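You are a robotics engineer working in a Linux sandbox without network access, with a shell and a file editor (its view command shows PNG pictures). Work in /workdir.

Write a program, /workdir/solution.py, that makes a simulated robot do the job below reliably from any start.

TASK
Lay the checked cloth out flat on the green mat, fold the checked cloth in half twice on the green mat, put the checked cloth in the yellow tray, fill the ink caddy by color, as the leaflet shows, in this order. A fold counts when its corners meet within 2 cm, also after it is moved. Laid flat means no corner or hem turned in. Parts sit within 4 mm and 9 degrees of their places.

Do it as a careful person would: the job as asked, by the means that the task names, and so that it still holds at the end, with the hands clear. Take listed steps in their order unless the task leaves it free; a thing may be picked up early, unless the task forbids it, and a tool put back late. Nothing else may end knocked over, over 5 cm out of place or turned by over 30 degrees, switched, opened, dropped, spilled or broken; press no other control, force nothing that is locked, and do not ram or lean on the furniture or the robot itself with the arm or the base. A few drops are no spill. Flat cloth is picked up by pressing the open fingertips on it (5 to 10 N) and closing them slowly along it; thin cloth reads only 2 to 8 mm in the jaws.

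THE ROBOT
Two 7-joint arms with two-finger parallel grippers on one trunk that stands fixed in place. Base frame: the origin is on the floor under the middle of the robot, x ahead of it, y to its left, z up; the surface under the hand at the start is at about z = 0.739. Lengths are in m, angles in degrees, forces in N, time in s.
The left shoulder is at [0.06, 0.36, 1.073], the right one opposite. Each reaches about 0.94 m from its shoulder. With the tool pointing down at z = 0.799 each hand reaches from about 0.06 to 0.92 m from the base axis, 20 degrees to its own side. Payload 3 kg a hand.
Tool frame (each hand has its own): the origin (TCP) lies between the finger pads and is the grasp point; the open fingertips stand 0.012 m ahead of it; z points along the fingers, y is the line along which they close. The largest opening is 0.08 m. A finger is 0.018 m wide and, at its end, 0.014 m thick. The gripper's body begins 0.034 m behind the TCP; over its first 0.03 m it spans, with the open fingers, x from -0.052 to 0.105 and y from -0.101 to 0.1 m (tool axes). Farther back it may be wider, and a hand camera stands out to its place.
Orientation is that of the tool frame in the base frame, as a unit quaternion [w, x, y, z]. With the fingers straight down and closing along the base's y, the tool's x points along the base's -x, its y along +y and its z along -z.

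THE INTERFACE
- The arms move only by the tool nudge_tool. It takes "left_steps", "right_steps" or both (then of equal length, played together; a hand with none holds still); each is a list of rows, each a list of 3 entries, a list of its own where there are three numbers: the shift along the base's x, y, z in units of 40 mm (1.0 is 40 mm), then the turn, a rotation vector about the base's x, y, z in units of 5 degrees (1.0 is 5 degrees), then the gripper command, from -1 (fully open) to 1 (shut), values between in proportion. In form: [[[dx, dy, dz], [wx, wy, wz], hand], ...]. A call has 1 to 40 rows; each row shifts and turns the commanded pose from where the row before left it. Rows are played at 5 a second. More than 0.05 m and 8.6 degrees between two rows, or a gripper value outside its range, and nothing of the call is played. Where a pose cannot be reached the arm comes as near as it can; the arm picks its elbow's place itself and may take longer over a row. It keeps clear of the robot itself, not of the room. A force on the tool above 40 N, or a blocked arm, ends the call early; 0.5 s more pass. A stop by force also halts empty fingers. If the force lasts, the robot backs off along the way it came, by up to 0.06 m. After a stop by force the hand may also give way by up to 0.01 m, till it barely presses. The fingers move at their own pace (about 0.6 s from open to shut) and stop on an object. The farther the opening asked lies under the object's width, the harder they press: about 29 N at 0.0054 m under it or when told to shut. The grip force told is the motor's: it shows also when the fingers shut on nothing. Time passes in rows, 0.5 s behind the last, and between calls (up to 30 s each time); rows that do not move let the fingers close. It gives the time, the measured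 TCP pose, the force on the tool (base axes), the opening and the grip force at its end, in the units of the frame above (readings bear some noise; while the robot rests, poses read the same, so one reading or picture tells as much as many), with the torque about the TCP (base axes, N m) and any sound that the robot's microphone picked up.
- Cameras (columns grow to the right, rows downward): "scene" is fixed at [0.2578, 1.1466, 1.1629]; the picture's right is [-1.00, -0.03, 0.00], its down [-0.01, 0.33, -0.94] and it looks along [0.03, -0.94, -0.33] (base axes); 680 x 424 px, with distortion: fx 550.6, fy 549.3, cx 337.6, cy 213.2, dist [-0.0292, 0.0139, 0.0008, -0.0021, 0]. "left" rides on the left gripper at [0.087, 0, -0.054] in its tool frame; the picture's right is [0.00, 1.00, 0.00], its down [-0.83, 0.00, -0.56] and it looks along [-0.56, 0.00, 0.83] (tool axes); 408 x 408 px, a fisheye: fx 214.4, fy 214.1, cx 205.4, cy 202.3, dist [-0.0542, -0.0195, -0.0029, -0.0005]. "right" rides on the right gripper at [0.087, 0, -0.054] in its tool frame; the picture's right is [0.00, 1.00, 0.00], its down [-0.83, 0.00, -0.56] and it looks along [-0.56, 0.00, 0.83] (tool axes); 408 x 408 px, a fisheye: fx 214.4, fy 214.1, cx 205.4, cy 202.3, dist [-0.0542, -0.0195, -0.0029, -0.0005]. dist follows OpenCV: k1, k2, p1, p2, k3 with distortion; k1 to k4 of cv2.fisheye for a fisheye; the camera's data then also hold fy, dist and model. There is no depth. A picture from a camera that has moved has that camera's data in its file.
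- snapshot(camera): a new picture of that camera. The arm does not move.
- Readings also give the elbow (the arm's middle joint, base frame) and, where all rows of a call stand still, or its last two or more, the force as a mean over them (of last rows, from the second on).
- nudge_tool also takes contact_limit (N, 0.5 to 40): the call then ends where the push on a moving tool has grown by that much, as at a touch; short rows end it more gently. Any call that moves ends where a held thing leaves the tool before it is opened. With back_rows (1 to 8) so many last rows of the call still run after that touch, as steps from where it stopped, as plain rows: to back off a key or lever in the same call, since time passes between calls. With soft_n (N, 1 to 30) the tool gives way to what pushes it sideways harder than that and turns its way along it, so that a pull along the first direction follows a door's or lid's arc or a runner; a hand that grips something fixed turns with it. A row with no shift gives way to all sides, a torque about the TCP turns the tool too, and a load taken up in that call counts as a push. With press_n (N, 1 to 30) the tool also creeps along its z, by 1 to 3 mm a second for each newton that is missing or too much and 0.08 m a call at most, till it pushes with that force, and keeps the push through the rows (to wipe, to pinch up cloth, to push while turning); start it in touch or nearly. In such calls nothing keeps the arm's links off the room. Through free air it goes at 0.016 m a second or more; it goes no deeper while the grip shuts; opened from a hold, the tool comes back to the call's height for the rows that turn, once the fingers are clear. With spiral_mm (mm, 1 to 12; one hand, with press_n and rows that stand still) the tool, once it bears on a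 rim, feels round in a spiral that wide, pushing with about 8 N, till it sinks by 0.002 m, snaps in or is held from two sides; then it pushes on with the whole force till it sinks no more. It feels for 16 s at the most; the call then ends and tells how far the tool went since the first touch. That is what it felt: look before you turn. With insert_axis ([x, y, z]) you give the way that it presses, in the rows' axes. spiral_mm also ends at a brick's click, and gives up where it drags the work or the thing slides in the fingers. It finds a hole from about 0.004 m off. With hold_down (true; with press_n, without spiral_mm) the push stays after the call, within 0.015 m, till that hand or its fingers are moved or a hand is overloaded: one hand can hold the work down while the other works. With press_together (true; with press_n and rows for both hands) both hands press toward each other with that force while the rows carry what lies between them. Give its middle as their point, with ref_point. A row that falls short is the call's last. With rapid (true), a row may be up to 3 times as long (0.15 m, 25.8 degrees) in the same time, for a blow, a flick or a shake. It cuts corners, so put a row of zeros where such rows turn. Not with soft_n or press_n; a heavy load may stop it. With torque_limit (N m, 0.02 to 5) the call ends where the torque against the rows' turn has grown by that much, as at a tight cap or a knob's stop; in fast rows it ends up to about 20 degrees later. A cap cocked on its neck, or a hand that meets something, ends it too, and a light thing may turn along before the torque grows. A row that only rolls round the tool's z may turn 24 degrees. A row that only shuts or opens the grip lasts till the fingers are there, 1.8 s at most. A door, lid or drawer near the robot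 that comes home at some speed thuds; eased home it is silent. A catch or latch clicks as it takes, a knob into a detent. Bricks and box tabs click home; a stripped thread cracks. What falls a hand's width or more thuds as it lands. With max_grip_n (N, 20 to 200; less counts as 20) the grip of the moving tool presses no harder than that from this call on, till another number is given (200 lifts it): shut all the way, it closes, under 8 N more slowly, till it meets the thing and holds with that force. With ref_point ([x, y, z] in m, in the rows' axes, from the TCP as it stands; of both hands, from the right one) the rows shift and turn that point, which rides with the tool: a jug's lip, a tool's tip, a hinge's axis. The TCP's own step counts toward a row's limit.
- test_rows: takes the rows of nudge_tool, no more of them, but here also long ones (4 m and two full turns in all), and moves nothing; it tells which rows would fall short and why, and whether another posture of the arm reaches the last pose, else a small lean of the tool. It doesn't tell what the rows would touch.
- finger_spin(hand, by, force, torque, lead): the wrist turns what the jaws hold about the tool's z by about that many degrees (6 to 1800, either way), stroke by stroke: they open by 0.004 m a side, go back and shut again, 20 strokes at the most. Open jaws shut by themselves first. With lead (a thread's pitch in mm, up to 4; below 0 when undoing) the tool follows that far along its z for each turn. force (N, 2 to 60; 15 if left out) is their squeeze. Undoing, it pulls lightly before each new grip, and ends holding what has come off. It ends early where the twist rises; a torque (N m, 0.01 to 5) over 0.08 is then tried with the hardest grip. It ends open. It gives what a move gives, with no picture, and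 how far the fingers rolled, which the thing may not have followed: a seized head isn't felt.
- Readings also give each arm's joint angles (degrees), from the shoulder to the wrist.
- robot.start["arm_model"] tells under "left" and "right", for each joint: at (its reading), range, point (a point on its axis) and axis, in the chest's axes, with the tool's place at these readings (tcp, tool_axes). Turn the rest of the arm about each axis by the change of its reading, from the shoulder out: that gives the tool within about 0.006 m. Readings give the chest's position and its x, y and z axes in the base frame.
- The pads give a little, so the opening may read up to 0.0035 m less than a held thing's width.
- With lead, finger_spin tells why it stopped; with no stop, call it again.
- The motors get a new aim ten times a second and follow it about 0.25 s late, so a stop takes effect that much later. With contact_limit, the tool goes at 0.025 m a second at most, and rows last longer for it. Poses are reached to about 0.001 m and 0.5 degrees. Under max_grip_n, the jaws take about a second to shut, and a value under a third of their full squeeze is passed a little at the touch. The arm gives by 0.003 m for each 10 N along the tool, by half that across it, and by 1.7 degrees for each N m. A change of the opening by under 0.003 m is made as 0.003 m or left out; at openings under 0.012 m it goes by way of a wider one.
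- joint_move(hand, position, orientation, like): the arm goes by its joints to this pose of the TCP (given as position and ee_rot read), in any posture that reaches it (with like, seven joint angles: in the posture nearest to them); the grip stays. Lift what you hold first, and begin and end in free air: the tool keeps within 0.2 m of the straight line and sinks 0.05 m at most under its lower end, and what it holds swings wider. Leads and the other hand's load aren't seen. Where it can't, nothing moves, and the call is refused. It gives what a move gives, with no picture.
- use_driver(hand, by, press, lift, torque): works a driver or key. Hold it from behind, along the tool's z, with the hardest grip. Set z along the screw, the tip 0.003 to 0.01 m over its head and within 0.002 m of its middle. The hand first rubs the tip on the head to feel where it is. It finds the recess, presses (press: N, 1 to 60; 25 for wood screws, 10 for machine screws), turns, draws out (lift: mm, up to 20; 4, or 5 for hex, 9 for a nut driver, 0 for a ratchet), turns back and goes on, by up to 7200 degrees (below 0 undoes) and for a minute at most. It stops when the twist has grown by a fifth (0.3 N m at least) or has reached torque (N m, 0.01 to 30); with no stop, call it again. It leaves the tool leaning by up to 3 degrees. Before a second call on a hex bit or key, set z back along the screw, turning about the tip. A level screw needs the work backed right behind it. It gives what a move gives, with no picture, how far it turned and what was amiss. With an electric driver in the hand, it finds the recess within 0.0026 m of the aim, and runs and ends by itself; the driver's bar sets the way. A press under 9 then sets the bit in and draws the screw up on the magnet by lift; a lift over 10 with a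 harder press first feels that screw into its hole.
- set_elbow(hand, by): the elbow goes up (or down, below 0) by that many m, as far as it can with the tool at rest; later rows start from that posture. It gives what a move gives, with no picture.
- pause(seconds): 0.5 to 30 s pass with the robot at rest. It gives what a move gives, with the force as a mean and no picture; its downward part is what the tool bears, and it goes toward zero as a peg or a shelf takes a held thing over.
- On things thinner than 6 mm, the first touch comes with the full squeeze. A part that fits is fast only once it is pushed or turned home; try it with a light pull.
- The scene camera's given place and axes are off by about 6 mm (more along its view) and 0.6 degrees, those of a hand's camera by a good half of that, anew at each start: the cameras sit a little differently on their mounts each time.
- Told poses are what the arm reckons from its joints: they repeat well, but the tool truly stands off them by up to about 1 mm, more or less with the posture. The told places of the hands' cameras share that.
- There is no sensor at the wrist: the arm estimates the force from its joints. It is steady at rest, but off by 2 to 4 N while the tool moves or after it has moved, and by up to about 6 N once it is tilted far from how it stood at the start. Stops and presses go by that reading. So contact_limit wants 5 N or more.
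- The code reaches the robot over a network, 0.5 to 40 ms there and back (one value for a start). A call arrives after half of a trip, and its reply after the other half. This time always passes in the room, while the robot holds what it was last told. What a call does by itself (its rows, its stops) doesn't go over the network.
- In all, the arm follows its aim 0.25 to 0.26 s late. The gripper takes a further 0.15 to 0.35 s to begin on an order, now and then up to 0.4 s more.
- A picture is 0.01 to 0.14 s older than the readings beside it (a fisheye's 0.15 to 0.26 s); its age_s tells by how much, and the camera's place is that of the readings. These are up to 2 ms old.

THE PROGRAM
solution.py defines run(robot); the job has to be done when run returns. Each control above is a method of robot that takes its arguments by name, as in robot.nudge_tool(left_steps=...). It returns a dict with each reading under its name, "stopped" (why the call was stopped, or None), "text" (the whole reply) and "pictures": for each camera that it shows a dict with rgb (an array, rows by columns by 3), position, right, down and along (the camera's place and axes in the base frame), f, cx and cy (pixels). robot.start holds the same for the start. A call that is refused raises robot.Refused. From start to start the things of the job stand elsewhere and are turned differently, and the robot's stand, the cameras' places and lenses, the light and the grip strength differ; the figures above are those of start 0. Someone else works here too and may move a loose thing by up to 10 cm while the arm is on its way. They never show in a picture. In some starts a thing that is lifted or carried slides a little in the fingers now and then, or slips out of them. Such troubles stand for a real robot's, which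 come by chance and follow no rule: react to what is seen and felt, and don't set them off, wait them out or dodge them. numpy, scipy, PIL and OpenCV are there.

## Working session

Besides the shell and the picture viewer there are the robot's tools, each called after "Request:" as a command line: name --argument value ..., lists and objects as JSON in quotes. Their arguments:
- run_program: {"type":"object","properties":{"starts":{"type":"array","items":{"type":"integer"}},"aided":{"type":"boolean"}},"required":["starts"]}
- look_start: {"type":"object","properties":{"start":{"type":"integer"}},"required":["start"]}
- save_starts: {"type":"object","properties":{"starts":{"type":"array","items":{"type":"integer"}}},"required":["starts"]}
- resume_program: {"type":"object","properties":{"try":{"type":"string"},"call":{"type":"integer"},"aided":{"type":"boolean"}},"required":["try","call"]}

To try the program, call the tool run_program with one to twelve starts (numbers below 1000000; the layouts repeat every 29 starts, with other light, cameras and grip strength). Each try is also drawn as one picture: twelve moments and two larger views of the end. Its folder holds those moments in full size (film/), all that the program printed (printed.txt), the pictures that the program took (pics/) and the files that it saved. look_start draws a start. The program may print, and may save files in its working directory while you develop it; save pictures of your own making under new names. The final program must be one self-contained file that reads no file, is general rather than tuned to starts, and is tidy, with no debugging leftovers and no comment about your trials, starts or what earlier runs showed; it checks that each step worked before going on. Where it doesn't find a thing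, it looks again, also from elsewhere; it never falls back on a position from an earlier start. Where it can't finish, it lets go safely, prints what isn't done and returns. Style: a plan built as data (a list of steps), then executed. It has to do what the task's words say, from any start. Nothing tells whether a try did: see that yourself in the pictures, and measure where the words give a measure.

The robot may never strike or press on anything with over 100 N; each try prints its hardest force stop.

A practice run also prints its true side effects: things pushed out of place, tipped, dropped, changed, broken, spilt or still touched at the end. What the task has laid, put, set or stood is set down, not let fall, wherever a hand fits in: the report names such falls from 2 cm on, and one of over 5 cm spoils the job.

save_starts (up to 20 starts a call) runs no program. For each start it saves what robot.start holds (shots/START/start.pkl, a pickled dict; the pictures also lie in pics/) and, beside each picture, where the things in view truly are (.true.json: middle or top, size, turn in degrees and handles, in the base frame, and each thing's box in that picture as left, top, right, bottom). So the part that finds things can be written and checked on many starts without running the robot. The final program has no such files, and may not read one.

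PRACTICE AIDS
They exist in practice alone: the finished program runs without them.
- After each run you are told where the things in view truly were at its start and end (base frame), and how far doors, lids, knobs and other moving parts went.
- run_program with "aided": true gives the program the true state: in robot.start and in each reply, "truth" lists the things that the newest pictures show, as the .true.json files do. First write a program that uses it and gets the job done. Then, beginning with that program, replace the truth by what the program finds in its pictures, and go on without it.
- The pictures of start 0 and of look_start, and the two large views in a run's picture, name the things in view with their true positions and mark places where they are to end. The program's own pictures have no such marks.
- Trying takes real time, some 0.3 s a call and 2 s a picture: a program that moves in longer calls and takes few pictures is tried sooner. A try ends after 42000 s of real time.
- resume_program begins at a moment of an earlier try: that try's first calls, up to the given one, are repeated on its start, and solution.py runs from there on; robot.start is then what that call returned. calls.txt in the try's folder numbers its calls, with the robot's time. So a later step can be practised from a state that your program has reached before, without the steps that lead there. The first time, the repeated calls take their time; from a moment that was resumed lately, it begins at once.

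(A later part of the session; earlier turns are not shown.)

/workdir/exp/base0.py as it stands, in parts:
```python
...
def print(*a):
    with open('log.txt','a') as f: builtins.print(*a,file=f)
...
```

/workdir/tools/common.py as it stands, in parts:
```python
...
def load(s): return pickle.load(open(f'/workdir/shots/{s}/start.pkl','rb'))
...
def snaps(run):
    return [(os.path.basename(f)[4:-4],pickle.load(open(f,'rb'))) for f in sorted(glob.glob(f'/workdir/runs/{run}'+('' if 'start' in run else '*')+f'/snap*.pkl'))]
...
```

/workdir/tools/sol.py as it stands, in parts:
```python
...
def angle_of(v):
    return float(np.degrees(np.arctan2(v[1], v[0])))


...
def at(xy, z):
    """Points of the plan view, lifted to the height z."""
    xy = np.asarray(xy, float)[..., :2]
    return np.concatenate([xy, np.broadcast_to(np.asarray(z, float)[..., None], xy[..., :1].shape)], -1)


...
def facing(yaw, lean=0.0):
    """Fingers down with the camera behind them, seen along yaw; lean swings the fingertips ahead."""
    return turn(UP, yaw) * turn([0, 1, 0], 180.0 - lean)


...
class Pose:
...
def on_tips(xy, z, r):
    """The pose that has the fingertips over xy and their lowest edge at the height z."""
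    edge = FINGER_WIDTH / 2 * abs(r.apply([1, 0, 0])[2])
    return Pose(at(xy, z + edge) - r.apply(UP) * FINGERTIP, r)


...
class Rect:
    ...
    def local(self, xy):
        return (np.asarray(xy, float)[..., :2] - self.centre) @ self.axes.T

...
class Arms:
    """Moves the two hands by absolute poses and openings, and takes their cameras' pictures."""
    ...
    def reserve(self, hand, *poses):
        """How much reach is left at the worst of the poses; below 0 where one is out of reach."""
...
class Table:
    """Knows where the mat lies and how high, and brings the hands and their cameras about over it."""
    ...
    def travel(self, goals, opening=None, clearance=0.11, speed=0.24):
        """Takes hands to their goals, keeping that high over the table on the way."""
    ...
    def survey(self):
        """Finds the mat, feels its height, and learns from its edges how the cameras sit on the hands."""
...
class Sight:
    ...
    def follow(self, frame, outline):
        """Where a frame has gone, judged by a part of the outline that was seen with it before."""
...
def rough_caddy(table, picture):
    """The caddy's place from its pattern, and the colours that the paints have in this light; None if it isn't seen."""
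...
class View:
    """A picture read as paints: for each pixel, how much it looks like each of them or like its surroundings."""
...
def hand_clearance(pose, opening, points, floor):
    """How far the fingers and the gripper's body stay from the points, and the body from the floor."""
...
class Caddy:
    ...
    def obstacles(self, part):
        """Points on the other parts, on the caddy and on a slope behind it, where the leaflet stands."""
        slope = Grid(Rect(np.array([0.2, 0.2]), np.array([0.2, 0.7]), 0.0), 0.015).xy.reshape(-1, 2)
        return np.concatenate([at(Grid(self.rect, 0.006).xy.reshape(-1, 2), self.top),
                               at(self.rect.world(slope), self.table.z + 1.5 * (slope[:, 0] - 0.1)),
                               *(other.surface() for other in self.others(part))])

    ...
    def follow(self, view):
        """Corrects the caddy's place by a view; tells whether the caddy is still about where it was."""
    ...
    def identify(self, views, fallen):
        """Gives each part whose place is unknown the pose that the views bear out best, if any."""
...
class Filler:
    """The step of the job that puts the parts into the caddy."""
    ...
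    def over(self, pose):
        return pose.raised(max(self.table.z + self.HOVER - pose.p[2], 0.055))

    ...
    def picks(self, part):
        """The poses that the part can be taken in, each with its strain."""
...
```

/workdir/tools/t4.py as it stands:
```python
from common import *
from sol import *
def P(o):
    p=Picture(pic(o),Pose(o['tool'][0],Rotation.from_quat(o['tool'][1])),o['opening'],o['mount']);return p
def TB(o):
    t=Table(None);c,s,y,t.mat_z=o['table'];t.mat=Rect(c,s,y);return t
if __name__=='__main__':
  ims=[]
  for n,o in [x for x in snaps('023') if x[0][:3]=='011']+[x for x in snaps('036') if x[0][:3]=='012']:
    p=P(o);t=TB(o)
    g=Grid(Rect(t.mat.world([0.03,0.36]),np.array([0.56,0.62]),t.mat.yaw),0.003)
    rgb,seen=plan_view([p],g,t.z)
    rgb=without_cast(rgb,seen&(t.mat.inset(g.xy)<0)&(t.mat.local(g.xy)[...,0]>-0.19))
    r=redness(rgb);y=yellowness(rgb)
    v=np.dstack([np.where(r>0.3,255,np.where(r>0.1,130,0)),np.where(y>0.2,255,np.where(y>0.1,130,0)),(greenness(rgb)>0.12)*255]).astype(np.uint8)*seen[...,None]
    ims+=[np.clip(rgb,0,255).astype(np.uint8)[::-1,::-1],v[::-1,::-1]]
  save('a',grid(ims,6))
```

```bash
cd /workdir && cat exp/dev.py exp/devp.py exp/e23.py exp/e31.py tools/build.sh tools/lg.sh; ls tools
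```

```text
# ---- development hooks
import pickle, os, time, sys, traceback
_T0 = time.time(); _N = [0]; TRUTH = {}
np.set_printoptions(precision=4, suppress=True, linewidth=200)
def log(*a):
    with open('log.txt', 'a') as f: print(*a, file=f)
_picture = Arms.picture
def _pic(self, hand):
    o = self.robot.snapshot(camera=hand)
    for t in o.get('truth') or []: TRUTH.setdefault(t['name'], {}).update(t)
    p = Picture(o["pictures"][hand], self.pose(hand), self.opening(hand), self.mount[hand])
    names = [f.name for f in traceback.extract_stack()[:-1] if f.filename == __file__ or 'solution' in f.filename]
    names = [n for n in names if n not in ('run', 'look_at', 'look_from', '<listcomp>', '<lambda>', '_w')]
    _N[0] += 1; p.number = _N[0]
    pickle.dump(dict(o, tool=(p.tool.p, p.tool.r.as_quat()), opening=p.opening, mount=self.mount[hand], clock=self.state['clock'], table=getattr(self, 'tab', None) and self.tab.mat and (self.tab.mat.centre, self.tab.mat.size, self.tab.mat.yaw, self.tab.mat_z)),
                open('snap%03d_%s_%s.pkl' % (_N[0], hand[0], '.'.join(names[-2:])), 'wb'))
    return p
Arms.picture = _pic
_play = Arms.play
def _pl(self, tracks, **k):
    s = _play(self, tracks, **k)
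    extra = [l for l in self.state['text'].split('\n') if not l.startswith(('stops so far', 'left_', 'right_', 'chest', 'clock', 'left joints', 'right joints'))]
    with open('moves.txt', 'a') as f:
        print('%.1f' % self.state['clock'], '%.0f' % (time.time() - _T0), '.'.join(x.name for x in traceback.extract_stack()[-5:-1]), k, *[(h, len(t), t[-1][0].p, self.pose(h).p, '%.1f' % self.pose(h).gap(t[-1][0])[1], self.opening(h), self.state[h + '_gripper_force'], self.state[h + '_contact_force'], self.state[h + '_joint angles']) for h, t in tracks.items()], extra, file=f)
    if extra and 'as much as was asked' not in extra[0] and not ('press_n' in k and 'left the tool' in extra[0]): log('   !! %.1f' % self.state['clock'], '.'.join(x.name for x in traceback.extract_stack()[-4:-1]), ' | '.join(extra)[:110])
    return s
Arms.play = _pl
_tinit = Table.__init__
def _ti(self, arms): _tinit(self, arms); arms.tab = self
Table.__init__ = _ti
_survey = Table.survey
def _sv(self):
    key = '/workdir/exp/cal_%s.pkl' % os.getcwd().split('start')[-1]
    if self.arms.robot.start.get('clock', 1) > 0:
        c, s, y, self.mat_z, self.arms.mount = pickle.load(open(key, 'rb')); self.mat = Rect(c, s, y)
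        self.arms.asked_opening = {h: self.arms.opening(h) if self.arms.state[h + '_gripper_force'] < 2 else 0 for h in HANDS}
        return
    _survey(self)
    pickle.dump((self.mat.centre, self.mat.size, self.mat.yaw, self.mat_z, self.arms.mount), open(key, 'wb'))
    log('survey', self.mat, '%.4f' % self.mat_z, self.arms.mount, TRUTH.get('green mat'))
Table.survey = _sv
def true_cloth():
    return np.array(TRUTH['checked cloth']['own_corners']) if 'checked cloth' in TRUTH else None
def mm(v): return str((np.asarray(v) * 1000).round().astype(int).tolist()).replace(' ', '')
def variant():
    k = int(open('/workdir/exp/k').read()); open('/workdir/exp/k', 'w').write(str(k + 1)); return k
def scene(a, tag='', focus=None, zoom=70, quietly=False):
    o = a.robot.snapshot(camera='scene')
    for t in o.get('truth') or []: TRUTH.setdefault(t['name'], {}).update(t)
    _N[0] += 1
    c = TRUTH.get('checked cloth')
    if focus is None and c: focus = np.array(c['centre']) + [0, 0, 0.02]
    pickle.dump(dict(o, focus=focus, zoom=zoom), open('snap%03d_s_%s.pkl' % (_N[0], tag), 'wb'))
    if c and tag and not quietly: log('  #%d %s' % (_N[0], tag), (true_cloth() * 1000).round().astype(int).tolist(), 'top', c['top_z'], 'open', c['lies_open'])
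    return true_cloth()
def quiet(f):
    def _w(robot):
        try: f(robot)
        except Exception as e:
            open('crash.txt', 'w').write(traceback.format_exc()); print('CRASH', repr(e), [(x.name, x.lineno) for x in traceback.extract_tb(e.__traceback__)[-4:]])
    return _w
def fold_report():
    c = true_cloth() * 1000
    m, t = TRUTH['green mat'], TRUTH.get('yellow tray')
    ref = t if t and np.linalg.norm(c.mean(0)[:2] / 1000 - (t.get('centre') or t['top'])[:2]) < 0.14 else m
    c = np.c_[Rect(np.zeros(2), 0, wrap(ref['yaw'], 90)).local(c), c[:, 2]]
    D = np.linalg.norm(c[:, None] - c, axis=-1); P = np.linalg.norm((c[:, None] - c)[..., :2], axis=-1)
    if D.max() < 90: return 'ALL4 %.0f ' % D.max() + mm((c[[2, 3, 0]] - c[1]) / 1000)
    for pairs in (((0, 1), (3, 2)), ((0, 3), (1, 2))):
        if max(D[p] for p in pairs) < 90: return 'HALF ' + mm([(c[i] - c[j]) / 1000 for i, j in pairs])
    return 'sides ' + str([int(D[i, i - 1]) for i in range(4)])
def watch(cls, name, pic=True):
    f = getattr(cls, name)
    def _w(self, *a, **k):
        try: return f(self, *a, **k)
        finally:
            ar = self.arms
            aided = 'truth' in ar.robot.start
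            if aided: scene(ar, name, quietly=True)
            log('%.0f' % ar.state['clock'], 'c%d' % _CALLS[0], '#%d' % _N[0], name, *[round(ar.opening(h) * 1000, 1) for h in HANDS if 0 < ar.opening(h) < 0.012], *([fold_report(), 'top %.0f' % (1000 * (TRUTH['checked cloth']['top_z'] - ar.tab.mat_z)), TRUTH['checked cloth']['lies_open']] if aided else []))
    setattr(cls, name, _w)
_CALLS = [0]
_ainit = Arms.__init__
class _Counted:
    def __init__(s, r): s._r = r
    def __getattr__(s, n):
        v = getattr(s._r, n)
        if n in ('start', 'Refused'): return v
        _CALLS[0] += 1; return v
def _ai(self, robot): _ainit(self, _Counted(robot))
Arms.__init__ = _ai
_sinit = Sight.__init__
def _si(self, table, pictures, *a, **k):
    _sinit(self, table, pictures, *a, **k); r = self.rect
    log('   sight', [p.number for p in pictures], 'at', mm(table.mat.local(r.centre)), 'size', mm(r.size), 'yaw %.1f' % (r.yaw - table.mat.yaw), 'area %.2f' % (self.area / CLOTH_SIDE ** 2), 'gaps', mm(self.corner_gaps()))
Sight.__init__ = _si
_follow = Sight.follow
def _fo(self, frame, outline):
    m = _follow(self, frame, outline); log('   follow', mm(frame.local(m.world([0.15, 0])) - [0.15, 0]), '%.1f' % (m.yaw - frame.yaw)); return m
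Sight.follow = _fo
for _n in ('pinch', 'unpleat', 'pat', 'slide', 'let_go'): watch(Fingers, _n)
for _n in ('unroll_hem',): watch(Cloth, _n)
START = int(os.getcwd().split('start')[-1])
# ---- parts hooks
def _tp(part):
    t = TRUTH.get(part.name.replace('refill', 'ink refill').replace('cube', 'ink cube'))
    return t
def _err(part):
    t = _tp(part)
    return (mm(part.pose.p - t['centre']) + (' tilt %d/%d' % (part.tilt, t['tilt']) if t['tilt'] + part.tilt > 3 else '')) if t and part.pose else '-' if part.pose else 'NONE'
def after(cls, name, f):
    g = getattr(cls, name)
    def _w(self, *a, **k):
        r = g(self, *a, **k); f(self, r, *a); return r
    setattr(cls, name, _w)
_LM = [None]
_bm = best_match
def best_match(*a):
    _LM[0] = _bm(*a); return _LM[0]
_SH = [0]
after(View, 'fit_caddy', lambda s, r, *a: _SH.__setitem__(0, r[1]))
after(Caddy, 'fit_camera', lambda s, r: log('mount', (s.arms.mount[s.hand] * 1000).round(1)))
after(Caddy, 'find', lambda s, r: log('%.0f c%d caddy' % (s.arms.state['clock'], _CALLS[0]), mm(s.table.mat.local(s.rect.centre)), '%.2f' % _SH[0]))
after(Caddy, 'find_parts', lambda s, r: log('%.0f c%d #%d parts' % (s.arms.state['clock'], _CALLS[0], _N[0]), *[_err(p) for p in s.loose()]))
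after(Caddy, 'confirm_loose', lambda s, r, p: log('%.0f c%d #%d' % (s.arms.state['clock'], _CALLS[0], _N[0]), p.name, r, _err(p), '%.2f %.2f' % (_LM[0].paint, _LM[0].outline), 'yaw %.0f lean %.0f' % (s.arms.pose(s.hand).yaw, np.degrees(np.arcsin(-s.arms.pose(s.hand).r.apply([1, 0, 0])[2])))))
after(Caddy, 'confirm_seated', lambda s, r, p, v: log('    seated', p.name, r, mm((_LM[0].pose.p - s.seat_of(p).p)[:2]), '%.2f' % _LM[0].outline, 'cad %.2f' % _SH[0]))
after(Filler, 'set_down', lambda s, r, *a: log('    set down'))
ASIDE=0.02
TWO_LAYERS.width,HEM=(0.036,0.042) if START in (0,7,12) else (0.066,0.072)
def run(robot):
    a=Arms(robot);t=Table(a);t.survey();c=Cloth(t)
    c.lay_flat();c.fold_once();c.fold_again();c.stow()
def run(robot):
    a=Arms(robot);t=Table(a);t.survey();f=Filler(t)
    for k in range(5):
        try:
            f.fill()
            if f.is_filled(): log('FILLED %.0f'%a.state['clock']);break
        except Trouble as e:
            log('TROUBLE',e)
            if a.asked_opening[f.hand]==0: f.let_go(0.02)
#!/bin/bash
# build.sh [extra files appended]
cd /workdir; cat src/*.py "$@" > solution.py; cat src/*.py > tools/sol.py
if [ $# -gt 0 ]; then echo 'run = quiet(run)' >> solution.py; fi
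python3 -m py_compile solution.py
#!/bin/bash
cd /workdir; for d in runs/$1*; do echo == $d; grep -v ^survey $d/log.txt | grep -E "${2:-.}" | cut -c1-170; done
build.sh
c1.py
c10.py
c2.py
c3.py
c4.py
c5.py
c6.py
c7.py
c8.py
c9.py
common.py
cs.py
fm.py
lg.sh
pv.py
sn.py
sol.py
t1.py
t10.py
t2.py
t3.py
t4.py
t5.py
t9.py
zm.py
```

View /workdir/start0/pics/000_scene.png

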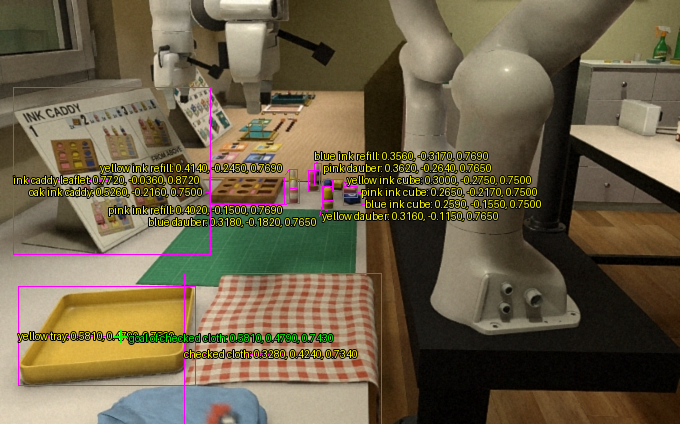

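```bash
cd /workdir && grep -n "^29[0-9]\|^30[0-9]\|^28[5-9]" runs/063_start0/moves.txt | cut -c1-520; cat runs/063_start0/log.txt | tail -22 | cut -c1-170; cat tools/sn.py tools/fm.py tools/pv.py | head -90
```

```text
130:299.1 247 run.fill.move.insert {'press_n': 8, 'spiral_mm': 6} ('right', 3, array([ 0.4686, -0.2158,  0.7868]), array([ 0.486 , -0.2122,  0.7775]), '0.7', 0.0322, 29.2, [-2.5, 1.9, 1.9], [125.4, -48.6, -118.3, 143.8, -114.4, 41.1, -78.5]) ['the right tool went since the first touch: [0.0141, 0.0039, -0.0004]']
131:300.9 248 fill.move.let_go.set_opening {} ('right', 1, array([ 0.486 , -0.2122,  0.7775]), array([ 0.4859, -0.2125,  0.7775]), '0.2', 0.0392, 0.0, [2.0, 0.7, -1.7], [125.4, -48.6, -118.3, 143.8, -114.4, 41.2, -78.4]) []
132:302.6 249 move.let_go.move.glide {} ('right', 6, array([ 0.4859, -0.2125,  0.8389]), array([ 0.4873, -0.213 ,  0.8381]), '0.0', 0.0392, 0.0, [2.4, 0.6, -2.4], [116.8, -40.3, -107.3, 147.4, -102.1, 38.0, -85.4]) []
133:303.9 251 look_from.travel.move.glide {} ('right', 1, array([ 0.4873, -0.213 ,  0.8489]), array([ 0.4876, -0.2132,  0.8489]), '0.1', 0.0392, 0.1, [0.6, 0.7, -0.3], [114.8, -39.0, -104.9, 147.9, -99.7, 37.5, -86.9]) []
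134:309.6 253 look_from.travel.move.glide {} ('right', 26, array([ 0.5932, -0.2148,  0.888 ]), array([ 0.5938, -0.216 ,  0.8874]), '0.1', 0.0798, 0.0, [1.5, 0.5, -2.1], [137.7, -40.0, -118.6, 115.1, -35.5, 61.8, 39.4]) []
   !! 338.3 travel.move.glide right hand out of reach, approached as far as the arm can: row 1 (row 1: joint 1 at its end (1 is at the shoul
TROUBLE a hand cannot reach its goal
341 c206 caddy [111,-322] 0.44
   !! 364.5 travel.move.glide right hand out of reach, approached as far as the arm can: row 4 (row 4: joint 1 at its end (1 is at the shoul
   !! 365.3 travel.move.glide right hand out of reach, approached as far as the arm can: row 1 (row 1: joint 1 at its end (1 is at the shoul
   !! 366.0 travel.move.glide right hand out of reach, approached as far as the arm can: row 1 (row 1: joint 1 at its end (1 is at the shoul
TROUBLE a hand cannot reach its goal
368 c229 caddy [111,-322] 0.43
   !! 393.0 travel.move.glide right hand out of reach, approached as far as the arm can: row 4 (row 4: joint 1 at its end (1 is at the shoul
   !! 393.8 travel.move.glide right hand out of reach, approached as far as the arm can: row 1 (row 1: joint 1 at its end (1 is at the shoul
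   !! 394.5 travel.move.glide right hand out of reach, approached as far as the arm can: row 1 (row 1: joint 1 at its end (1 is at the shoul
TROUBLE a hand cannot reach its goal
397 c252 caddy [110,-323] 0.43
   !! 420.8 travel.move.glide right hand out of reach, approached as far as the arm can: row 4 (row 4: joint 1 at its end (1 is at the shoul
   !! 421.5 travel.move.glide right hand out of reach, approached as far as the arm can: row 1 (row 1: joint 1 at its end (1 is at the shoul
   !! 422.2 travel.move.glide right hand out of reach, approached as far as the arm can: row 1 (row 1: joint 1 at its end (1 is at the shoul
TROUBLE a hand cannot reach its goal
425 c275 caddy [111,-323] 0.44
   !! 448.9 travel.move.glide right hand out of reach, approached as far as the arm can: row 4 (row 4: joint 1 at its end (1 is at the shoul
   !! 449.6 travel.move.glide right hand out of reach, approached as far as the arm can: row 1 (row 1: joint 1 at its end (1 is at the shoul
   !! 450.4 travel.move.glide right hand out of reach, approached as far as the arm can: row 1 (row 1: joint 1 at its end (1 is at the shoul
TROUBLE a hand cannot reach its goal
import sys
from common import *
# usage: sn.py [-s size] [-c cols] run[,n,n-m..] ...
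args=sys.argv[1:];size=300;cols=4
while args[0].startswith('-'):
    if args[0]=='-s': size=int(args[1])
    if args[0]=='-c': cols=int(args[1])
    args=args[2:]
ims=[]
for run in args:
  run,*sel=run.split(',')
  S=set()
  for s in sel:
    a,*b=s.split('-');S|=set(range(int(a),int(b[0] if b else a)+1))
  for n,o in snaps(run):
    if S and int(n.split('_')[0]) not in S: continue
    im=pic(o)['rgb']
    if im.shape[1]>500:
        c=o.get('focus')
        if c is None: im=im[80:340,130:390]
        else:
            u,v=project(pic(o),c).astype(int);r=o.get('zoom',110);u=np.clip(u,r,680-r);v=np.clip(v,r,424-r);im=im[v-r:v+r,u-r:u+r]
    else: im=im[::-1,::-1]
    ims.append(lab(cv2.resize(im,(size,size),interpolation=cv2.INTER_AREA if im.shape[0]>size else cv2.INTER_CUBIC),n[:size//10]))
save('a',grid(ims,cols))
import sys,glob
from common import *
# usage: fm.py cols scale run,n,n...
ims=[]
for a in sys.argv[3:]:
    r,*n=a.split(',');fs=sorted(glob.glob(f'/workdir/runs/{r}*/film/*'))
    for k in (map(int,n) if n else range(len(fs))): ims.append(lab(cv2.resize(cv2.imread(fs[k])[...,::-1],None,fx=float(sys.argv[2]),fy=float(sys.argv[2]),interpolation=cv2.INTER_AREA),fs[k].split('/')[-1]))
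save('a',grid(ims,int(sys.argv[1])))
import sys
from t4 import *
# pv.py cell cols globs... : plan views around the cloth with true corners
ims=[];cell=float(sys.argv[1])/1000
for a in sys.argv[3:]:
  run,k=a.split(',')
  for f in sorted(glob.glob(f'/workdir/runs/{run}/snap{k}*')):
    o=pickle.load(open(f,'rb'));p=P(o);t=TB(o);s=Sight(t,[p])
    g=Grid(Rect(s.rect.centre,np.full(2,s.rect.size.max()+0.05),t.mat.yaw),cell)
    rgb,seen=plan_view([p],g,t.mat_z+0.002);rgb=np.clip(rgb*min(2.5,230/np.percentile(rgb,99)),0,255).astype(np.uint8).copy()
    for q in g.index(s.outline).round().astype(int): rgb[np.clip(q[0],0,g.shape[0]-1),np.clip(q[1],0,g.shape[1]-1)]=(0,0,255)
    T={x['name']:x for x in o.get('truth') or []}
    if 'checked cloth' in T:
      for q in g.index(np.array(T['checked cloth']['own_corners'])): cv2.circle(rgb,(int(q[1]),int(q[0])),2,(0,255,255),-1)
    ims.append(lab(rgb[::-1,::-1],f.split('/')[-2][4:]+' '+f.split('snap')[-1][:3]))
save('a',grid(ims,int(sys.argv[2])))
```

```bash
cd /workdir && sed -n 120,130p runs/063_start0/moves.txt | sed 's/array//g' | cut -c1-330; head -24 runs/063_start0/log.txt | cut -c1-150 | tail -22; echo; grep -v '^survey' runs/063_start5/log.txt | cut -c1-130 | head -50
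```

```text
259.4 209 fill.move.let_go.set_opening {} ('right', 1, ([ 0.476 , -0.1555,  0.7798]), ([ 0.476 , -0.1555,  0.7798]), '0.0', 0.0392, 0.1, [1.6, 1.4, -2.5], [154.4, -51.3, -119.8, 124.9, -71.2, 77.3, -6.9]) []
260.9 210 move.let_go.move.glide {} ('right', 5, ([ 0.476 , -0.1555,  0.8389]), ([ 0.4761, -0.1558,  0.8388]), '0.0', 0.0392, 0.0, [0.9, 0.9, -1.5], [149.0, -45.6, -112.1, 126.9, -65.4, 80.1, -10.3]) []
265.2 213 take.travel.move.glide {} ('right', 16, ([ 0.3053, -0.2761,  0.8389]), ([ 0.3052, -0.2755,  0.839 ]), '0.2', 0.0473, 0.1, [1.3, 0.0, -1.5], [85.7, -34.3, -86.8, 165.7, -38.8, 48.3, 51.6]) []
266.5 214 move.take.move.glide {} ('right', 2, ([ 0.3049, -0.2772,  0.8289]), ([ 0.3054, -0.2776,  0.829 ]), '0.3', 0.0473, 0.0, [1.6, 0.0, 0.5], [89.2, -33.9, -91.3, 165.2, -40.6, 47.1, 50.2]) []
269.7 215 move.take.touch_down.glide {'contact_limit': 7.0} ('right', 13, ([ 0.3049, -0.2772,  0.7658]), ([ 0.3054, -0.2773,  0.7653]), '0.3', 0.0473, 0.2, [1.5, 1.0, 1.2], [114.8, -33.6, -120.0, 161.7, -50.3, 36.1, 55.2]) []
271.3 217 fill.move.take.set_opening {} ('right', 1, ([ 0.3054, -0.2773,  0.7653]), ([ 0.3054, -0.2771,  0.765 ]), '0.1', 0.0322, 29.2, [1.1, 0.9, -0.2], [115.0, -33.6, -120.1, 161.7, -50.4, 36.0, 55.3]) []
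272.6 218 carry.travel.move.glide {} ('right', 4, ([ 0.3054, -0.2771,  0.8221]), ([ 0.3054, -0.2768,  0.8226]), '0.1', 0.0322, 28.8, [0.8, 0.9, -1.6], [92.0, -31.3, -93.2, 165.2, -39.0, 44.8, 49.3]) []
278.6 222 carry.travel.move.glide {} ('right', 27, ([ 0.4687, -0.2156,  0.8221]), ([ 0.4689, -0.2166,  0.8223]), '0.4', 0.0322, 28.9, [0.3, 2.6, -2.5], [118.0, -39.7, -109.7, 149.3, -106.1, 37.6, -81.3]) []
280.1 224 move.insert.move.glide {} ('right', 3, ([ 0.4691, -0.2161,  0.8021]), ([ 0.4688, -0.2158,  0.8019]), '0.3', 0.0322, 29.0, [-0.4, 2.3, -0.3], [121.3, -42.9, -113.8, 148.0, -110.5, 39.0, -79.3]) []
282.1 226 move.insert.touch_down.glide {'contact_limit': 6.0} ('right', 9, ([ 0.4691, -0.2161,  0.7771]), ([ 0.4686, -0.2158,  0.7868]), '0.4', 0.0322, 28.7, [1.4, 1.8, 0.6], [123.3, -45.3, -116.4, 147.0, -113.5, 40.1, -77.8]) ["stopped in row 7 (right hand): the force on the tool changed by as much as was asked; the commanded p
299.1 247 run.fill.move.insert {'press_n': 8, 'spiral_mm': 6} ('right', 3, ([ 0.4686, -0.2158,  0.7868]), ([ 0.486 , -0.2122,  0.7775]), '0.7', 0.0322, 29.2, [-2.5, 1.9, 1.9], [125.4, -48.6, -118.3, 143.8, -114.4, 41.1, -78.5]) ['the right tool went since the first touch: [0.0141, 0.0039, -0.0004]']
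mount [-1.9  3.2 -0.9 -2.8 -3.8 -1.8]
79 c50 #19 parts [0,1,0] [1,0,0] [0,1,0] [0,0,0] [1,1,0] [1,1,0] [0,1,-1] [1,0,-1] [-1,1,-1]
86 c52 #20 pink refill True [2,0,0] 0.71 0.58 yaw -46 lean -0
    seated pink refill True [1,-1] 0.46 cad 0.61
104 c65 #23 yellow refill True [1,0,0] 0.70 0.67 yaw 15 lean -7
    seated yellow refill True [1,0] 0.58 cad 0.62
127 c79 #26 blue refill True [0,1,0] 0.60 0.72 yaw 134 lean 14
    seated blue refill True [-1,0] 0.62 cad 0.52
149 c93 #29 yellow dauber True [1,1,0] 0.85 0.68 yaw -1 lean 0
    seated yellow dauber True [3,1] 0.63 cad 0.58
168 c107 #32 pink dauber True [0,0,0] 0.85 0.71 yaw -1 lean -7
    seated pink dauber True [0,1] 0.57 cad 0.61
187 c122 #35 blue dauber True [0,0,0] 0.67 0.79 yaw -1 lean -7
   !! 206.7 fill.move.insert the right tool went since the first touch: [-0.0034, -0.002, -0.0089] | stopped in row 3 (right hand): it sank
    seated blue dauber True [1,2] 0.64 cad 0.46
216 c137 #38 blue cube True [0,0,-1] 0.75 0.84 yaw -148 lean 14
    seated blue cube True [2,1] 0.61 cad 0.51
241 c152 #41 pink cube True [1,1,-1] 0.81 0.71 yaw -9 lean -30
    seated pink cube True [0,0] 0.71 cad 0.52
265 c166 #44 yellow cube True [0,-1,-1] 0.88 0.84 yaw -11 lean -22
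   !! 299.1 fill.move.insert the right tool went since the first touch: [0.0141, 0.0039, -0.0004]
    seated yellow cube False [8,0] 0.70 cad 0.21

43 c28 caddy [95,-326] 0.54
mount [-0.6 -0.2  0.3 -1.3 -1.5  1.6]
77 c48 #19 parts [0,0,-1] [0,0,-1] [-1,1,-1] [0,0,-1] [1,0,-1] [-1,-1,-1] [0,0,0] [0,0,0] [0,1,0]
83 c50 #20 pink refill True [1,0,-1] 0.60 0.64 yaw -6 lean -0
    seated pink refill True [2,-1] 0.49 cad 0.62
101 c63 #23 yellow refill True [1,0,-1] 0.49 0.57 yaw -67 lean -40
    set down
121 c74 caddy [96,-327] 0.54
140 c92 #33 parts [1,1,-1] [-1,1,-1] [0,0,-1] [1,1,-1] [0,0,-1] [0,0,0] [0,1,0] [-1,0,0]
143 c94 #34 yellow refill True [2,0,-1] 0.67 0.58 yaw -6 lean -0
    seated yellow refill True [1,1] 0.52 cad 0.62
164 c108 #37 blue cube True [0,0,0] 0.84 0.85 yaw 94 lean -40
    set down
182 c118 caddy [96,-326] 0.53
200 c136 #47 parts [-1,1,-1] [0,0,-1] [0,0,-1] [0,-1,-1] [0,0,0] [0,0,0] [1,1,0]
204 c138 #48 yellow dauber True [1,0,-1] 0.84 0.72 yaw 53 lean -40
    set down
224 c149 caddy [96,-326] 0.53
256 c177 #63 parts [0,1,-1] [0,0,-1] [1,1,-1] [-1,-1,-1] [0,0,0] [0,0,0] [1,1,0]
264 c181 #64 blue refill False [0,1,-1] -0.09 0.57 yaw 24 lean -40
TROUBLE the blue refill is no longer where it was
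268 c184 caddy [96,-326] 0.53
300 c212 #79 parts [-1,1,-1] [0,0,-1] [0,2,-1] [0,0,-1] [0,0,0] [0,1,0] [0,1,0]
309 c216 #80 blue refill False [-1,1,-1] -0.06 0.59 yaw 24 lean -40
TROUBLE the blue refill is no longer where it was
312 c219 caddy [96,-327] 0.53
345 c247 #95 parts [-1,1,-1] [0,0,-1] [0,1,-1] [-1,-1,-1] [0,0,0] [0,0,0] [0,1,0]
354 c251 #96 blue refill False [-1,1,-1] -0.04 0.60 yaw 24 lean -40
TROUBLE the blue refill is no longer where it was
357 c253 caddy [96,-326] 0.52
389 c281 #111 parts [0,1,-1] [1,-1,-1] [0,2,-1] [0,-1,-1] [0,0,0] [0,0,0] [1,1,0]
398 c285 #112 blue refill False [0,1,-1] -0.04 0.57 yaw 24 lean -40
TROUBLE the blue refill is no longer where it was
400 c287 caddy [96,-326] 0.52
433 c315 #127 parts [0,0,-1] [0,0,-1] [1,2,-1] [0,0,-1] [0,0,0] [1,0,0] [0,1,0]
441 c319 #128 blue refill False [0,0,-1] -0.07 0.59 yaw 24 lean -40
TROUBLE the blue refill is no longer where it was
```

```bash
cd /workdir/tools && cat common.py | head -50; sed -n 1,25p t4.py; sed -n 1,20p c5.py; sed -n 1,25p c6.py; cat c10.py | head -40; grep -v ^survey ../runs/063_start25/log.txt | head -24 | cut -c1-140
```

```text
import pickle,json,numpy as np,cv2
def load(s): return pickle.load(open(f'/workdir/shots/{s}/start.pkl','rb'))
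def truth(s):
    out={}
    for c in ('scene','left','right'):
        for t in json.load(open(f'/workdir/shots/{s}/pics/000_{c}.true.json'))['things']:
            out.setdefault(t['name'],{}).update({k:v for k,v in t.items() if k!='box'})
    return out
def save(n,im): cv2.imwrite('/workdir/v/'+n+'.png',im[...,::-1] if im.ndim==3 else im)
def grid(ims,nc):
    h=max(i.shape[0] for i in ims);w=max(i.shape[1] for i in ims)
    nr=-(-len(ims)//nc);G=np.zeros((nr*h,nc*w,3),np.uint8)
    for k,i in enumerate(ims):
        if i.ndim==2:i=np.dstack([i]*3)
        G[k//nc*h:k//nc*h+i.shape[0],k%nc*w:k%nc*w+i.shape[1]]=i
    return G
def lab(im,t):
    im=np.ascontiguousarray(im).copy();cv2.putText(im,str(t),(4,16),0,0.55,(0,0,0),3);cv2.putText(im,str(t),(4,16),0,0.55,(255,255,0),1);return im
import glob,os
def snaps(run):
    return [(os.path.basename(f)[4:-4],pickle.load(open(f,'rb'))) for f in sorted(glob.glob(f'/workdir/runs/{run}'+('' if 'start' in run else '*')+f'/snap*.pkl'))]
def pic(o): return list(o['pictures'].values())[0]
def project(p,P):
    d=np.asarray(P,float)-p['position'];x=d@np.array(p['right']);y=d@np.array(p['down']);z=d@np.array(p['along'])
    k=p['dist']
    if p['model']=='fisheye':
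        r=np.hypot(x,y)+1e-12;t=np.arctan2(r,z);td=t*(1+k[0]*t**2+k[1]*t**4+k[2]*t**6+k[3]*t**8);td=np.where(t>1.35,9,td)
        u=x/r*td;v=y/r*td
    else:
        z=np.maximum(z,1e-3);a=x/z;b=y/z;r2=a*a+b*b;f=1+k[0]*r2+k[1]*r2**2
        u=a*f+2*k[2]*a*b+k[3]*(r2+2*a*a);v=b*f+k[2]*(r2+2*b*b)+2*k[3]*a*b
    return np.stack([p['cx']+p['f']*u,p['cy']+p['fy']*v],-1)
def plane(p,c,ex,ey,w,h,res):
    a=(np.arange(int(w/res))*res-w/2);b=(np.arange(int(h/res))*res-h/2)
    P=np.array(c)+a[None,:,None]*np.array(ex)+b[:,None,None]*np.array(ey)
    uv=project(p,P).astype(np.float32)
    return cv2.remap(p['rgb'],uv[...,0],uv[...,1],cv2.INTER_CUBIC)
def top(p,c,w,h,res): return plane(p,c,[0,-1,0],[-1,0,0],w,h,res)
from common import *
from sol import *
def P(o):
    p=Picture(pic(o),Pose(o['tool'][0],Rotation.from_quat(o['tool'][1])),o['opening'],o['mount']);return p
def TB(o):
    t=Table(None);c,s,y,t.mat_z=o['table'];t.mat=Rect(c,s,y);return t
if __name__=='__main__':
  ims=[]
  for n,o in [x for x in snaps('023') if x[0][:3]=='011']+[x for x in snaps('036') if x[0][:3]=='012']:
    p=P(o);t=TB(o)
    g=Grid(Rect(t.mat.world([0.03,0.36]),np.array([0.56,0.62]),t.mat.yaw),0.003)
    rgb,seen=plan_view([p],g,t.z)
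    rgb=without_cast(rgb,seen&(t.mat.inset(g.xy)<0)&(t.mat.local(g.xy)[...,0]>-0.19))
    r=redness(rgb);y=yellowness(rgb)
    v=np.dstack([np.where(r>0.3,255,np.where(r>0.1,130,0)),np.where(y>0.2,255,np.where(y>0.1,130,0)),(greenness(rgb)>0.12)*255]).astype(np.uint8)*seen[...,None]
    ims+=[np.clip(rgb,0,255).astype(np.uint8)[::-1,::-1],v[::-1,::-1]]
  save('a',grid(ims,6))
from t4 import *
import time
np.set_printoptions(precision=2,suppress=True,linewidth=200)
def TR(o): return {t['name']:t for t in o.get('truth') or []}
SHOW=np.array([[255,120,180],[240,220,0],[30,70,240],[255,255,255],[160,100,50],[40,160,80],[0,0,0]])
if __name__=='__main__':
 ims=[]
 for st in (0,8,11,20,21,25):
  S=snaps('062_start%d'%st)
  for n,o in S[10:14]:
    p=P(o);t=TB(o);c=TR(o)['oak ink caddy'];t0=time.time()
    r=rough_caddy(t,p)
    if r is None: print(st,n,'none');continue
    cad,pal=r
    v=View(p,pal).expect(WOOD,[])
    f,sc=max([fit_caddy(v,cad,t.z+0.022)],key=lambda x:x[1])
    print(st,n[:3],'%.2f'%rough_caddy.best,(f.centre-c['centre'][:2])*1000,'%.2f %.2f'%(f.yaw-t.mat.yaw,sc),'%.1fs'%(time.time()-t0),*([(pal-pal[3]).ravel()] if n[:3]=='011' else []))
    if n[:3]=='011': pal0=pal
  for k in (15,):
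    p=P(S[k][1]);v=View(p,pal0);ims+=[p.rgb.astype(np.uint8)[::-1,::-1][100:400,50:350],np.einsum('kij,kc->ijc',v.looks,SHOW).astype(np.uint8)[::-1,::-1][100:400,50:350]]
from c5 import *
import sys
KN={'ink refill':REFILL,'dauber':DAUBER,'ink cube':CUBE}
def tparts(T):
  out={}
  for n,t in T.items():
    c,_,k=n.partition(' ')
    if k in KN and c in COLOURS and t['tilt']<8: out[n]=Part(KN[k],COLOURS.index(c),Pose(np.array(t['centre']),turn(UP,t['yaw'])))
  return out
def calib(S):
  t=TB(S[10][1]);ps=[P(o) for n,o in S[10:16]];cad,pal=rough_caddy(t,ps[0]);ps+=[P(o) for n,o in S[16:] if o['opening']>0.024]
  vs=[View(p,pal).expect(WOOD) for p in ps];m0=S[10][1]['mount']
  cad,m=fit_caddy(vs,cad,t.z+0.022,m0)
  return t,cad,pal,m,m0
if __name__=='__main__':
 for st in map(int,sys.argv[1:]):
  S=snaps('062_start%d'%st);t,cad,pal,m,m0=calib(S)
  print(st,(cad.centre-TR(S[10][1])['oak ink caddy']['centre'][:2])*1000,np.array(fit_caddy.rms),m0*1000,m*1000)
  E={'cad':[],'pick':[],'held':[],'in':[]};t0=time.time();keep=[]
  for n,o in S[16:]:
    o['mount']=m;p=P(o);T=TR(o);parts=tparts(T);v=View(p,pal)
    if 'oak ink caddy' in T and cad.inset(p.tool.p)>0:
      r=fit_caddy([v.expect(WOOD,parts.values())],cad,t.z+0.022)
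      if r: cad=r[0];E['cad'].append(np.r_[(cad.centre-T['oak ink caddy']['centre'][:2])*1000,fit_caddy.rms])
    if not parts: continue
from c6 import *
for run in sys.argv[1:]:
  S=snaps(run);ks=(10,14,15) if run<'1' and run>'06' else (12,15,16);t=TB(S[ks[0]][1]);cad,pal=rough_caddy(t,P(S[ks[0]][1]));t0=time.time()
  vs=[View(P(S[k][1]),pal).expect_bare(t,cad) for k in ks];T={}
  for k in ks: T.update(TR(S[k][1]))
  print(run)
  for c in range(3):
    seeds=[];out=[]
    for xy in np.concatenate([v.blots(c,t.z+0.025) for v in vs[::-1]]):
      if all(np.linalg.norm(xy-s)>0.015 for s in seeds): seeds.append(xy)
    for xy in seeds:
      ms=[best_match(vs,Part(k,c),k.standing(),xy,t.z,0.018,COARSE) for k in KINDS]
      n=min((n for n in T if n.startswith(COLOURS[c]) and 'centre' in T[n]),key=lambda n:np.linalg.norm(xy-T[n]['centre'][:2]));d=np.linalg.norm(xy-T[n]['centre'][:2])
      out.append('%s%d:'%(n.split()[-1][0],d*1000)+'/'.join('%d,%d'%(m.paint*100,m.outline*100) for m in ms))
      if T[n].get('tilt',0)>8 and d<0.02:
        for k in KINDS:
          t1=time.time();m=refined(vs,Part(k,c),best_match(vs,Part(k,c),k.fallen(),xy,t.z,0.025,COARSE),t.z,COARSE);print('   fallen',k.name,(m.pose.p-T[n]['centre'])*1000,Part(k,c,m.pose).tilt,m.paint,m.outline,time.time()-t1)
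    print('  ',*out)
  print('%.0f s'%(time.time()-t0))
43 c29 caddy [100,-325] 0.50
mount [1.  3.  2.  1.2 1.1 6.6]
77 c49 #19 parts [1,0,-1] [1,0,-1] [1,-1,0] tilt 59/61 [-1,0,-1] [0,0,-1] [-1,0,-1] [0,0,-1] [0,0,-1] [0,0,-1]
90 c51 #20 pink refill True [1,1,-1] 0.74 0.62 yaw 11 lean -7
    seated pink refill True [2,1] 0.52 cad 0.67
108 c64 #23 yellow refill True [2,1,-1] 0.61 0.70 yaw 41 lean -0
   !! 116.4 travel.move.glide stopped in row 10 (right hand): the held thing left the tool; the commanded pose is now the measured one
TROUBLE the yellow refill is not in the fingers
121 c74 caddy [98,-326] 0.58
148 c93 #33 parts [2,0,1] tilt 86/69 [1,-1,0] tilt 59/61 [-1,0,-1] [1,0,-1] [0,0,-1] [0,0,-1] [0,0,-1] [0,1,-1]
156 c95 #34 yellow refill True [-7,5,7] tilt 72/69 0.26 0.51 yaw -28 lean 21
    set down
176 c107 caddy [99,-326] 0.60
181 c113 #38 parts [0,3,-1] [1,0,0] tilt 59/60 [-1,0,-1] [0,1,-1] [-2,0,-1] [0,0,-1] [-1,0,-1] [0,0,-1]
193 c115 #39 yellow refill True [1,0,-1] 0.75 0.67 yaw -4 lean 0
    seated yellow refill True [2,0] 0.61 cad 0.69
212 c129 #42 yellow dauber True [-1,1,-1] 0.70 0.71 yaw -4 lean 0
    set down
228 c139 caddy [99,-326] 0.60
234 c145 #46 parts [0,0,1] tilt 57/60 [-1,0,-1] [1,3,-1] [-1,0,-1] [-1,0,-1] [0,0,-1] [0,1,-1]
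246 c147 #47 pink cube True [1,0,-1] 0.82 0.72 yaw 39 lean -7
    set down
265 c159 caddy [98,-325] 0.59
291 c177 #57 parts [1,-1,0] tilt 59/60 [-1,0,-1] [0,2,-1] [-1,0,-1] [1,0,-1] [0,0,-1] [1,1,-1]
```

```bash
cd /workdir && tools/build.sh && cd tools && cat > h.py <<'EOF'
from c6 import *
class FakeRobot:
    def __init__(s, st): s.start=load(st)
def harness(run, st, ks):
    S=snaps(run);o=S[ks[0]-1][1]
    a=Arms(FakeRobot(st));t=TB(o);t.arms=a;f=Filler(t);c=f.caddy;c.hand='right'
    for k in ks:
        r=rough_caddy(t,P(S[k-1][1]))
        if r: c.rect,c.palette=r;break
    vs=[View(P(S[k-1][1]),c.palette) for k in ks];c.follow(vs[0])
    for fallen in (False,True): c.identify(vs,fallen)
    return a,t,f,c,S
if __name__=='__main__':
    a,t,f,c,S=harness('063_start25',25,(17,18,19))
    p=c.parts[2];print(p.name,p.pose.p,p.axis,c.rect.local(p.pose.p),c.rect.yaw,t.z)
    ob=c.obstacles(p)
    for yaw in angle_of(p.axis)+np.array([0,180]):
      for lean in f.LEANS:
        r=facing(yaw,lean);out=[]
        for g in (0,-0.008,-0.015):
          spot=p.pose.p+p.axis*g
          pose=Pose(at(spot, max(spot[2], on_tips(spot, t.z + 0.002, r).p[2])), r)
          out.append('%.4f'%hand_clearance(pose,0.036,ob,t.z))
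        print('%.0f'%yaw,lean,out,'%.3f'%a.reserve('right',pose,f.over(pose)))
    print(len(f.picks(p)))
EOF
python3 h.py; python3 sn.py -s 400 -c 3 063_start25,17-19
```

```text
blue refill [ 0.58 -0.12  0.77] [-0.03 -0.87  0.5 ] [-0.05  0.1 ] -3.59087608189947 0.7424999999999999
-92 0 ['-0.0015', '-0.0055', '-0.0023'] -0.046
-92 7 ['0.0033', '0.0001', '0.0026'] -0.046
-92 -7 ['-0.0063', '-0.0108', '-0.0079'] -0.046
-92 14 ['0.0034', '0.0063', '0.0066'] -0.046
-92 -14 ['-0.0105', '-0.0157', '-0.0142'] -0.046
-92 21 ['0.0027', '0.0104', '0.0105'] -0.046
-92 -22 ['-0.0145', '-0.0208', '-0.0219'] -0.046
-92 -30 ['-0.0176', '-0.0245', '-0.0282'] -0.046
-92 -40 ['-0.0200', '-0.0275', '-0.0334'] -0.046
88 0 ['-0.0015', '-0.0055', '-0.0090'] 0.209
88 7 ['-0.0063', '-0.0111', '-0.0153'] 0.219
88 -7 ['0.0033', '0.0001', '-0.0026'] 0.197
88 14 ['-0.0105', '-0.0161', '-0.0209'] 0.227
88 -14 ['0.0034', '0.0063', '0.0043'] 0.184
88 21 ['-0.0141', '-0.0203', '-0.0254'] 0.228
88 -22 ['0.0029', '0.0103', '0.0108'] 0.168
88 -30 ['0.0046', '0.0092', '0.0113'] 0.150
88 -40 ['0.0065', '0.0079', '0.0104'] 0.126
5
```

```bash
cd /workdir && sed -n 135,146p runs/063_start0/moves.txt | sed 's/array//g' | cut -c1-300; grep -n "" runs/063_start0/calls.txt | sed -n 196,205p | cut -c1-120; grep -h -o "out of reach[^|]*" runs/0[3-6]*/log.txt | sed 's/row [0-9]*//g' | cut -c1-110 | sort | uniq -c | sort -rn | head
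```

```text
311.9 255 look_from.travel.move.glide {} ('right', 4, ([ 0.5333, -0.2119,  0.868 ]), ([ 0.5332, -0.2122,  0.8681]), '0.2', 0.0798, 0.1, [1.8, 1.2, -2.0], [132.4, -35.0, -115.6, 127.9, -35.0, 54.1, 42.0]) []
313.6 257 look_from.travel.move.glide {} ('right', 5, ([ 0.4161, -0.1326,  0.868 ]), ([ 0.4155, -0.1318,  0.8683]), '0.1', 0.0798, 0.1, [1.9, -0.3, -1.5], [130.0, -28.0, -103.2, 143.7, -30.9, 45.3, 53.8]) []
315.4 258 look_from.travel.move.glide {} ('right', 6, ([ 0.4107, -0.2825,  0.868 ]), ([ 0.4102, -0.2829,  0.8676]), '0.1', 0.0798, 0.1, [-0.1, -0.2, -2.0], [93.0, -26.6, -88.2, 153.9, -35.2, 46.0, 38.0]) []
318.8 262 look_from.travel.move.glide {} ('right', 5, ([ 0.3961, -0.407 ,  0.868 ]), ([ 0.3966, -0.4068,  0.868 ]), '0.2', 0.0798, 0.0, [1.8, -0.1, -0.5], [69.5, -31.1, -84.5, 156.1, -44.8, 50.8, 26.3]) []
320.7 263 look_from.travel.move.glide {} ('right', 6, ([ 0.5471, -0.3825,  0.868 ]), ([ 0.5469, -0.3819,  0.8677]), '0.2', 0.0798, 0.1, [0.5, 1.8, 0.7], [110.7, -36.9, -112.5, 128.5, -41.7, 57.7, 27.8]) []
322.4 265 look_from.travel.move.glide {} ('right', 5, ([ 0.6603, -0.2966,  0.868 ]), ([ 0.6609, -0.2969,  0.8684]), '0.4', 0.0798, 0.1, [1.5, 1.1, 0.1], [136.1, -50.3, -121.2, 102.0, -42.5, 68.4, 32.4]) []
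324.4 266 look_from.travel.move.glide {} ('right', 6, ([ 0.6661, -0.1367,  0.868 ]), ([ 0.6659, -0.1359,  0.8682]), '0.2', 0.0798, 0.0, [1.4, -0.3, -0.9], [155.1, -55.3, -122.8, 91.8, -42.0, 70.6, 44.0]) []
325.8 268 make_room.travel.move.glide {} ('left', 4, ([0.38  , 0.3772, 1.0089]), ([0.3803, 0.3772, 1.0088]), '0.1', 0.0199, 0.0, [1.1, 0.9, 0.5], [-21.4, -39.2, 19.3, 162.9, 14.6, 55.6, -11.6]) []
327.4 268 look_from.travel.move.glide {} ('right', 5, ([ 0.5595, -0.0428,  0.868 ]), ([ 0.5589, -0.0423,  0.8681]), '0.2', 0.0798, 0.1, [0.6, 0.6, -0.1], [156.8, -50.7, -117.9, 107.0, -41.9, 63.9, 58.3]) []
329.2 270 look_from.travel.move.glide {} ('right', 6, ([ 0.4107, -0.0073,  0.868 ]), ([ 0.411 , -0.0077,  0.868 ]), '0.2', 0.0798, 0.0, [0.9, 0.3, -0.8], [152.7, -42.1, -109.9, 129.1, -40.6, 52.7, 71.9]) []
335.3 277 make_room.travel.move.glide {} ('left', 6, ([0.38  , 0.5426, 1.0089]), ([0.3802, 0.5426, 1.0088]), '0.3', 0.0199, 0.0, [-0.6, -0.5, -0.4], [-41.0, -27.4, 11.5, 155.6, 6.9, 51.8, -5.5]) []
336.9 278 look_from.travel.move.glide {} ('right', 5, ([0.4154, 0.1226, 0.868 ]), ([0.4153, 0.1058, 0.868 ]), '0.1', 0.0798, 0.1, [1.4, 2.1, -1.5], [163.9, -88.1, -91.4, 107.5, -76.7, 87.7, 91.9]) ['right hand out of reach, approached as far as the arm can: row 4 (row 4: joint 1 at its end (1 is at 
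196:196 325.8 s nudge_tool
197:197 327.4 s nudge_tool
198:198 327.4 s snapshot
199:199 329.2 s nudge_tool
200:200 329.3 s snapshot
201:201 335.3 s nudge_tool
202:202 336.9 s nudge_tool
203:203 337.6 s nudge_tool
204:204 338.3 s nudge_tool
205:205 340.9 s nudge_tool
     15 out of reach, approached as far as the arm can:  (: joint 1 at its end (1 is at the shoul
      3 out of reach, approached as far as the arm can:  (: the arm is stretched; short by 0.007 m and 0.0 degrees)
      2 out of reach, approached as far as the arm can:  (: the arm would meet the other arm; short by 0.044 m and 3.0
      2 out of reach, approached as far as the arm can:  (: the arm would meet the other arm; short by 0.02 m and 1.0 
      2 out of reach, approached as far as the arm can:  (: the arm would meet the other arm; short by 0.018 m and 2.0
      2 out of reach, approached as far as the arm can:  (: the arm would meet the other arm; short by 0.016 m and 0.0
      2 out of reach, approached as far as the arm can:  (: the arm is stretched; short by 0.006 m and 0.0 degrees)
      2 out of reach, approached as far as the arm can:  (: the arm is stretched; short by 0.004 m and 0.0 degrees)
      2 out of reach, approached as far as the arm can:  (: the arm is stretched; short by 0.001 m and 6.0 degrees)
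      2 out of reach, app
```

```bash
cd /workdir && cat > exp/e32.py <<'EOF'
def run(robot):
    a=Arms(robot);t=Table(a);t.survey()
    h='right'
    J=lambda s:print(s,'%.1f'%a.state['clock'],a.state[h+'_joint angles'],a.state[h+'_elbow'],a.pose(h).p)
    J('0')
    t.travel({h:Pose(np.array([0.5,-0.3,t.z+0.27]),facing(8))});J('1')
    try:
        a.state=robot.joint_move(hand=h,position=a.state[h+'_position'],orientation=a.state[h+'_ee_rot'],like=[8,0,0,130,0,55,0]);J('2');print(a.state['text'][-300:])
    except robot.Refused as e: print(e)
    t.travel({h:Pose(np.array([0.42,0.15,t.z+0.13]),facing(0))});J('3')
EOF
tools/build.sh exp/dev.py exp/e32.py
```

```text
(no output)
```

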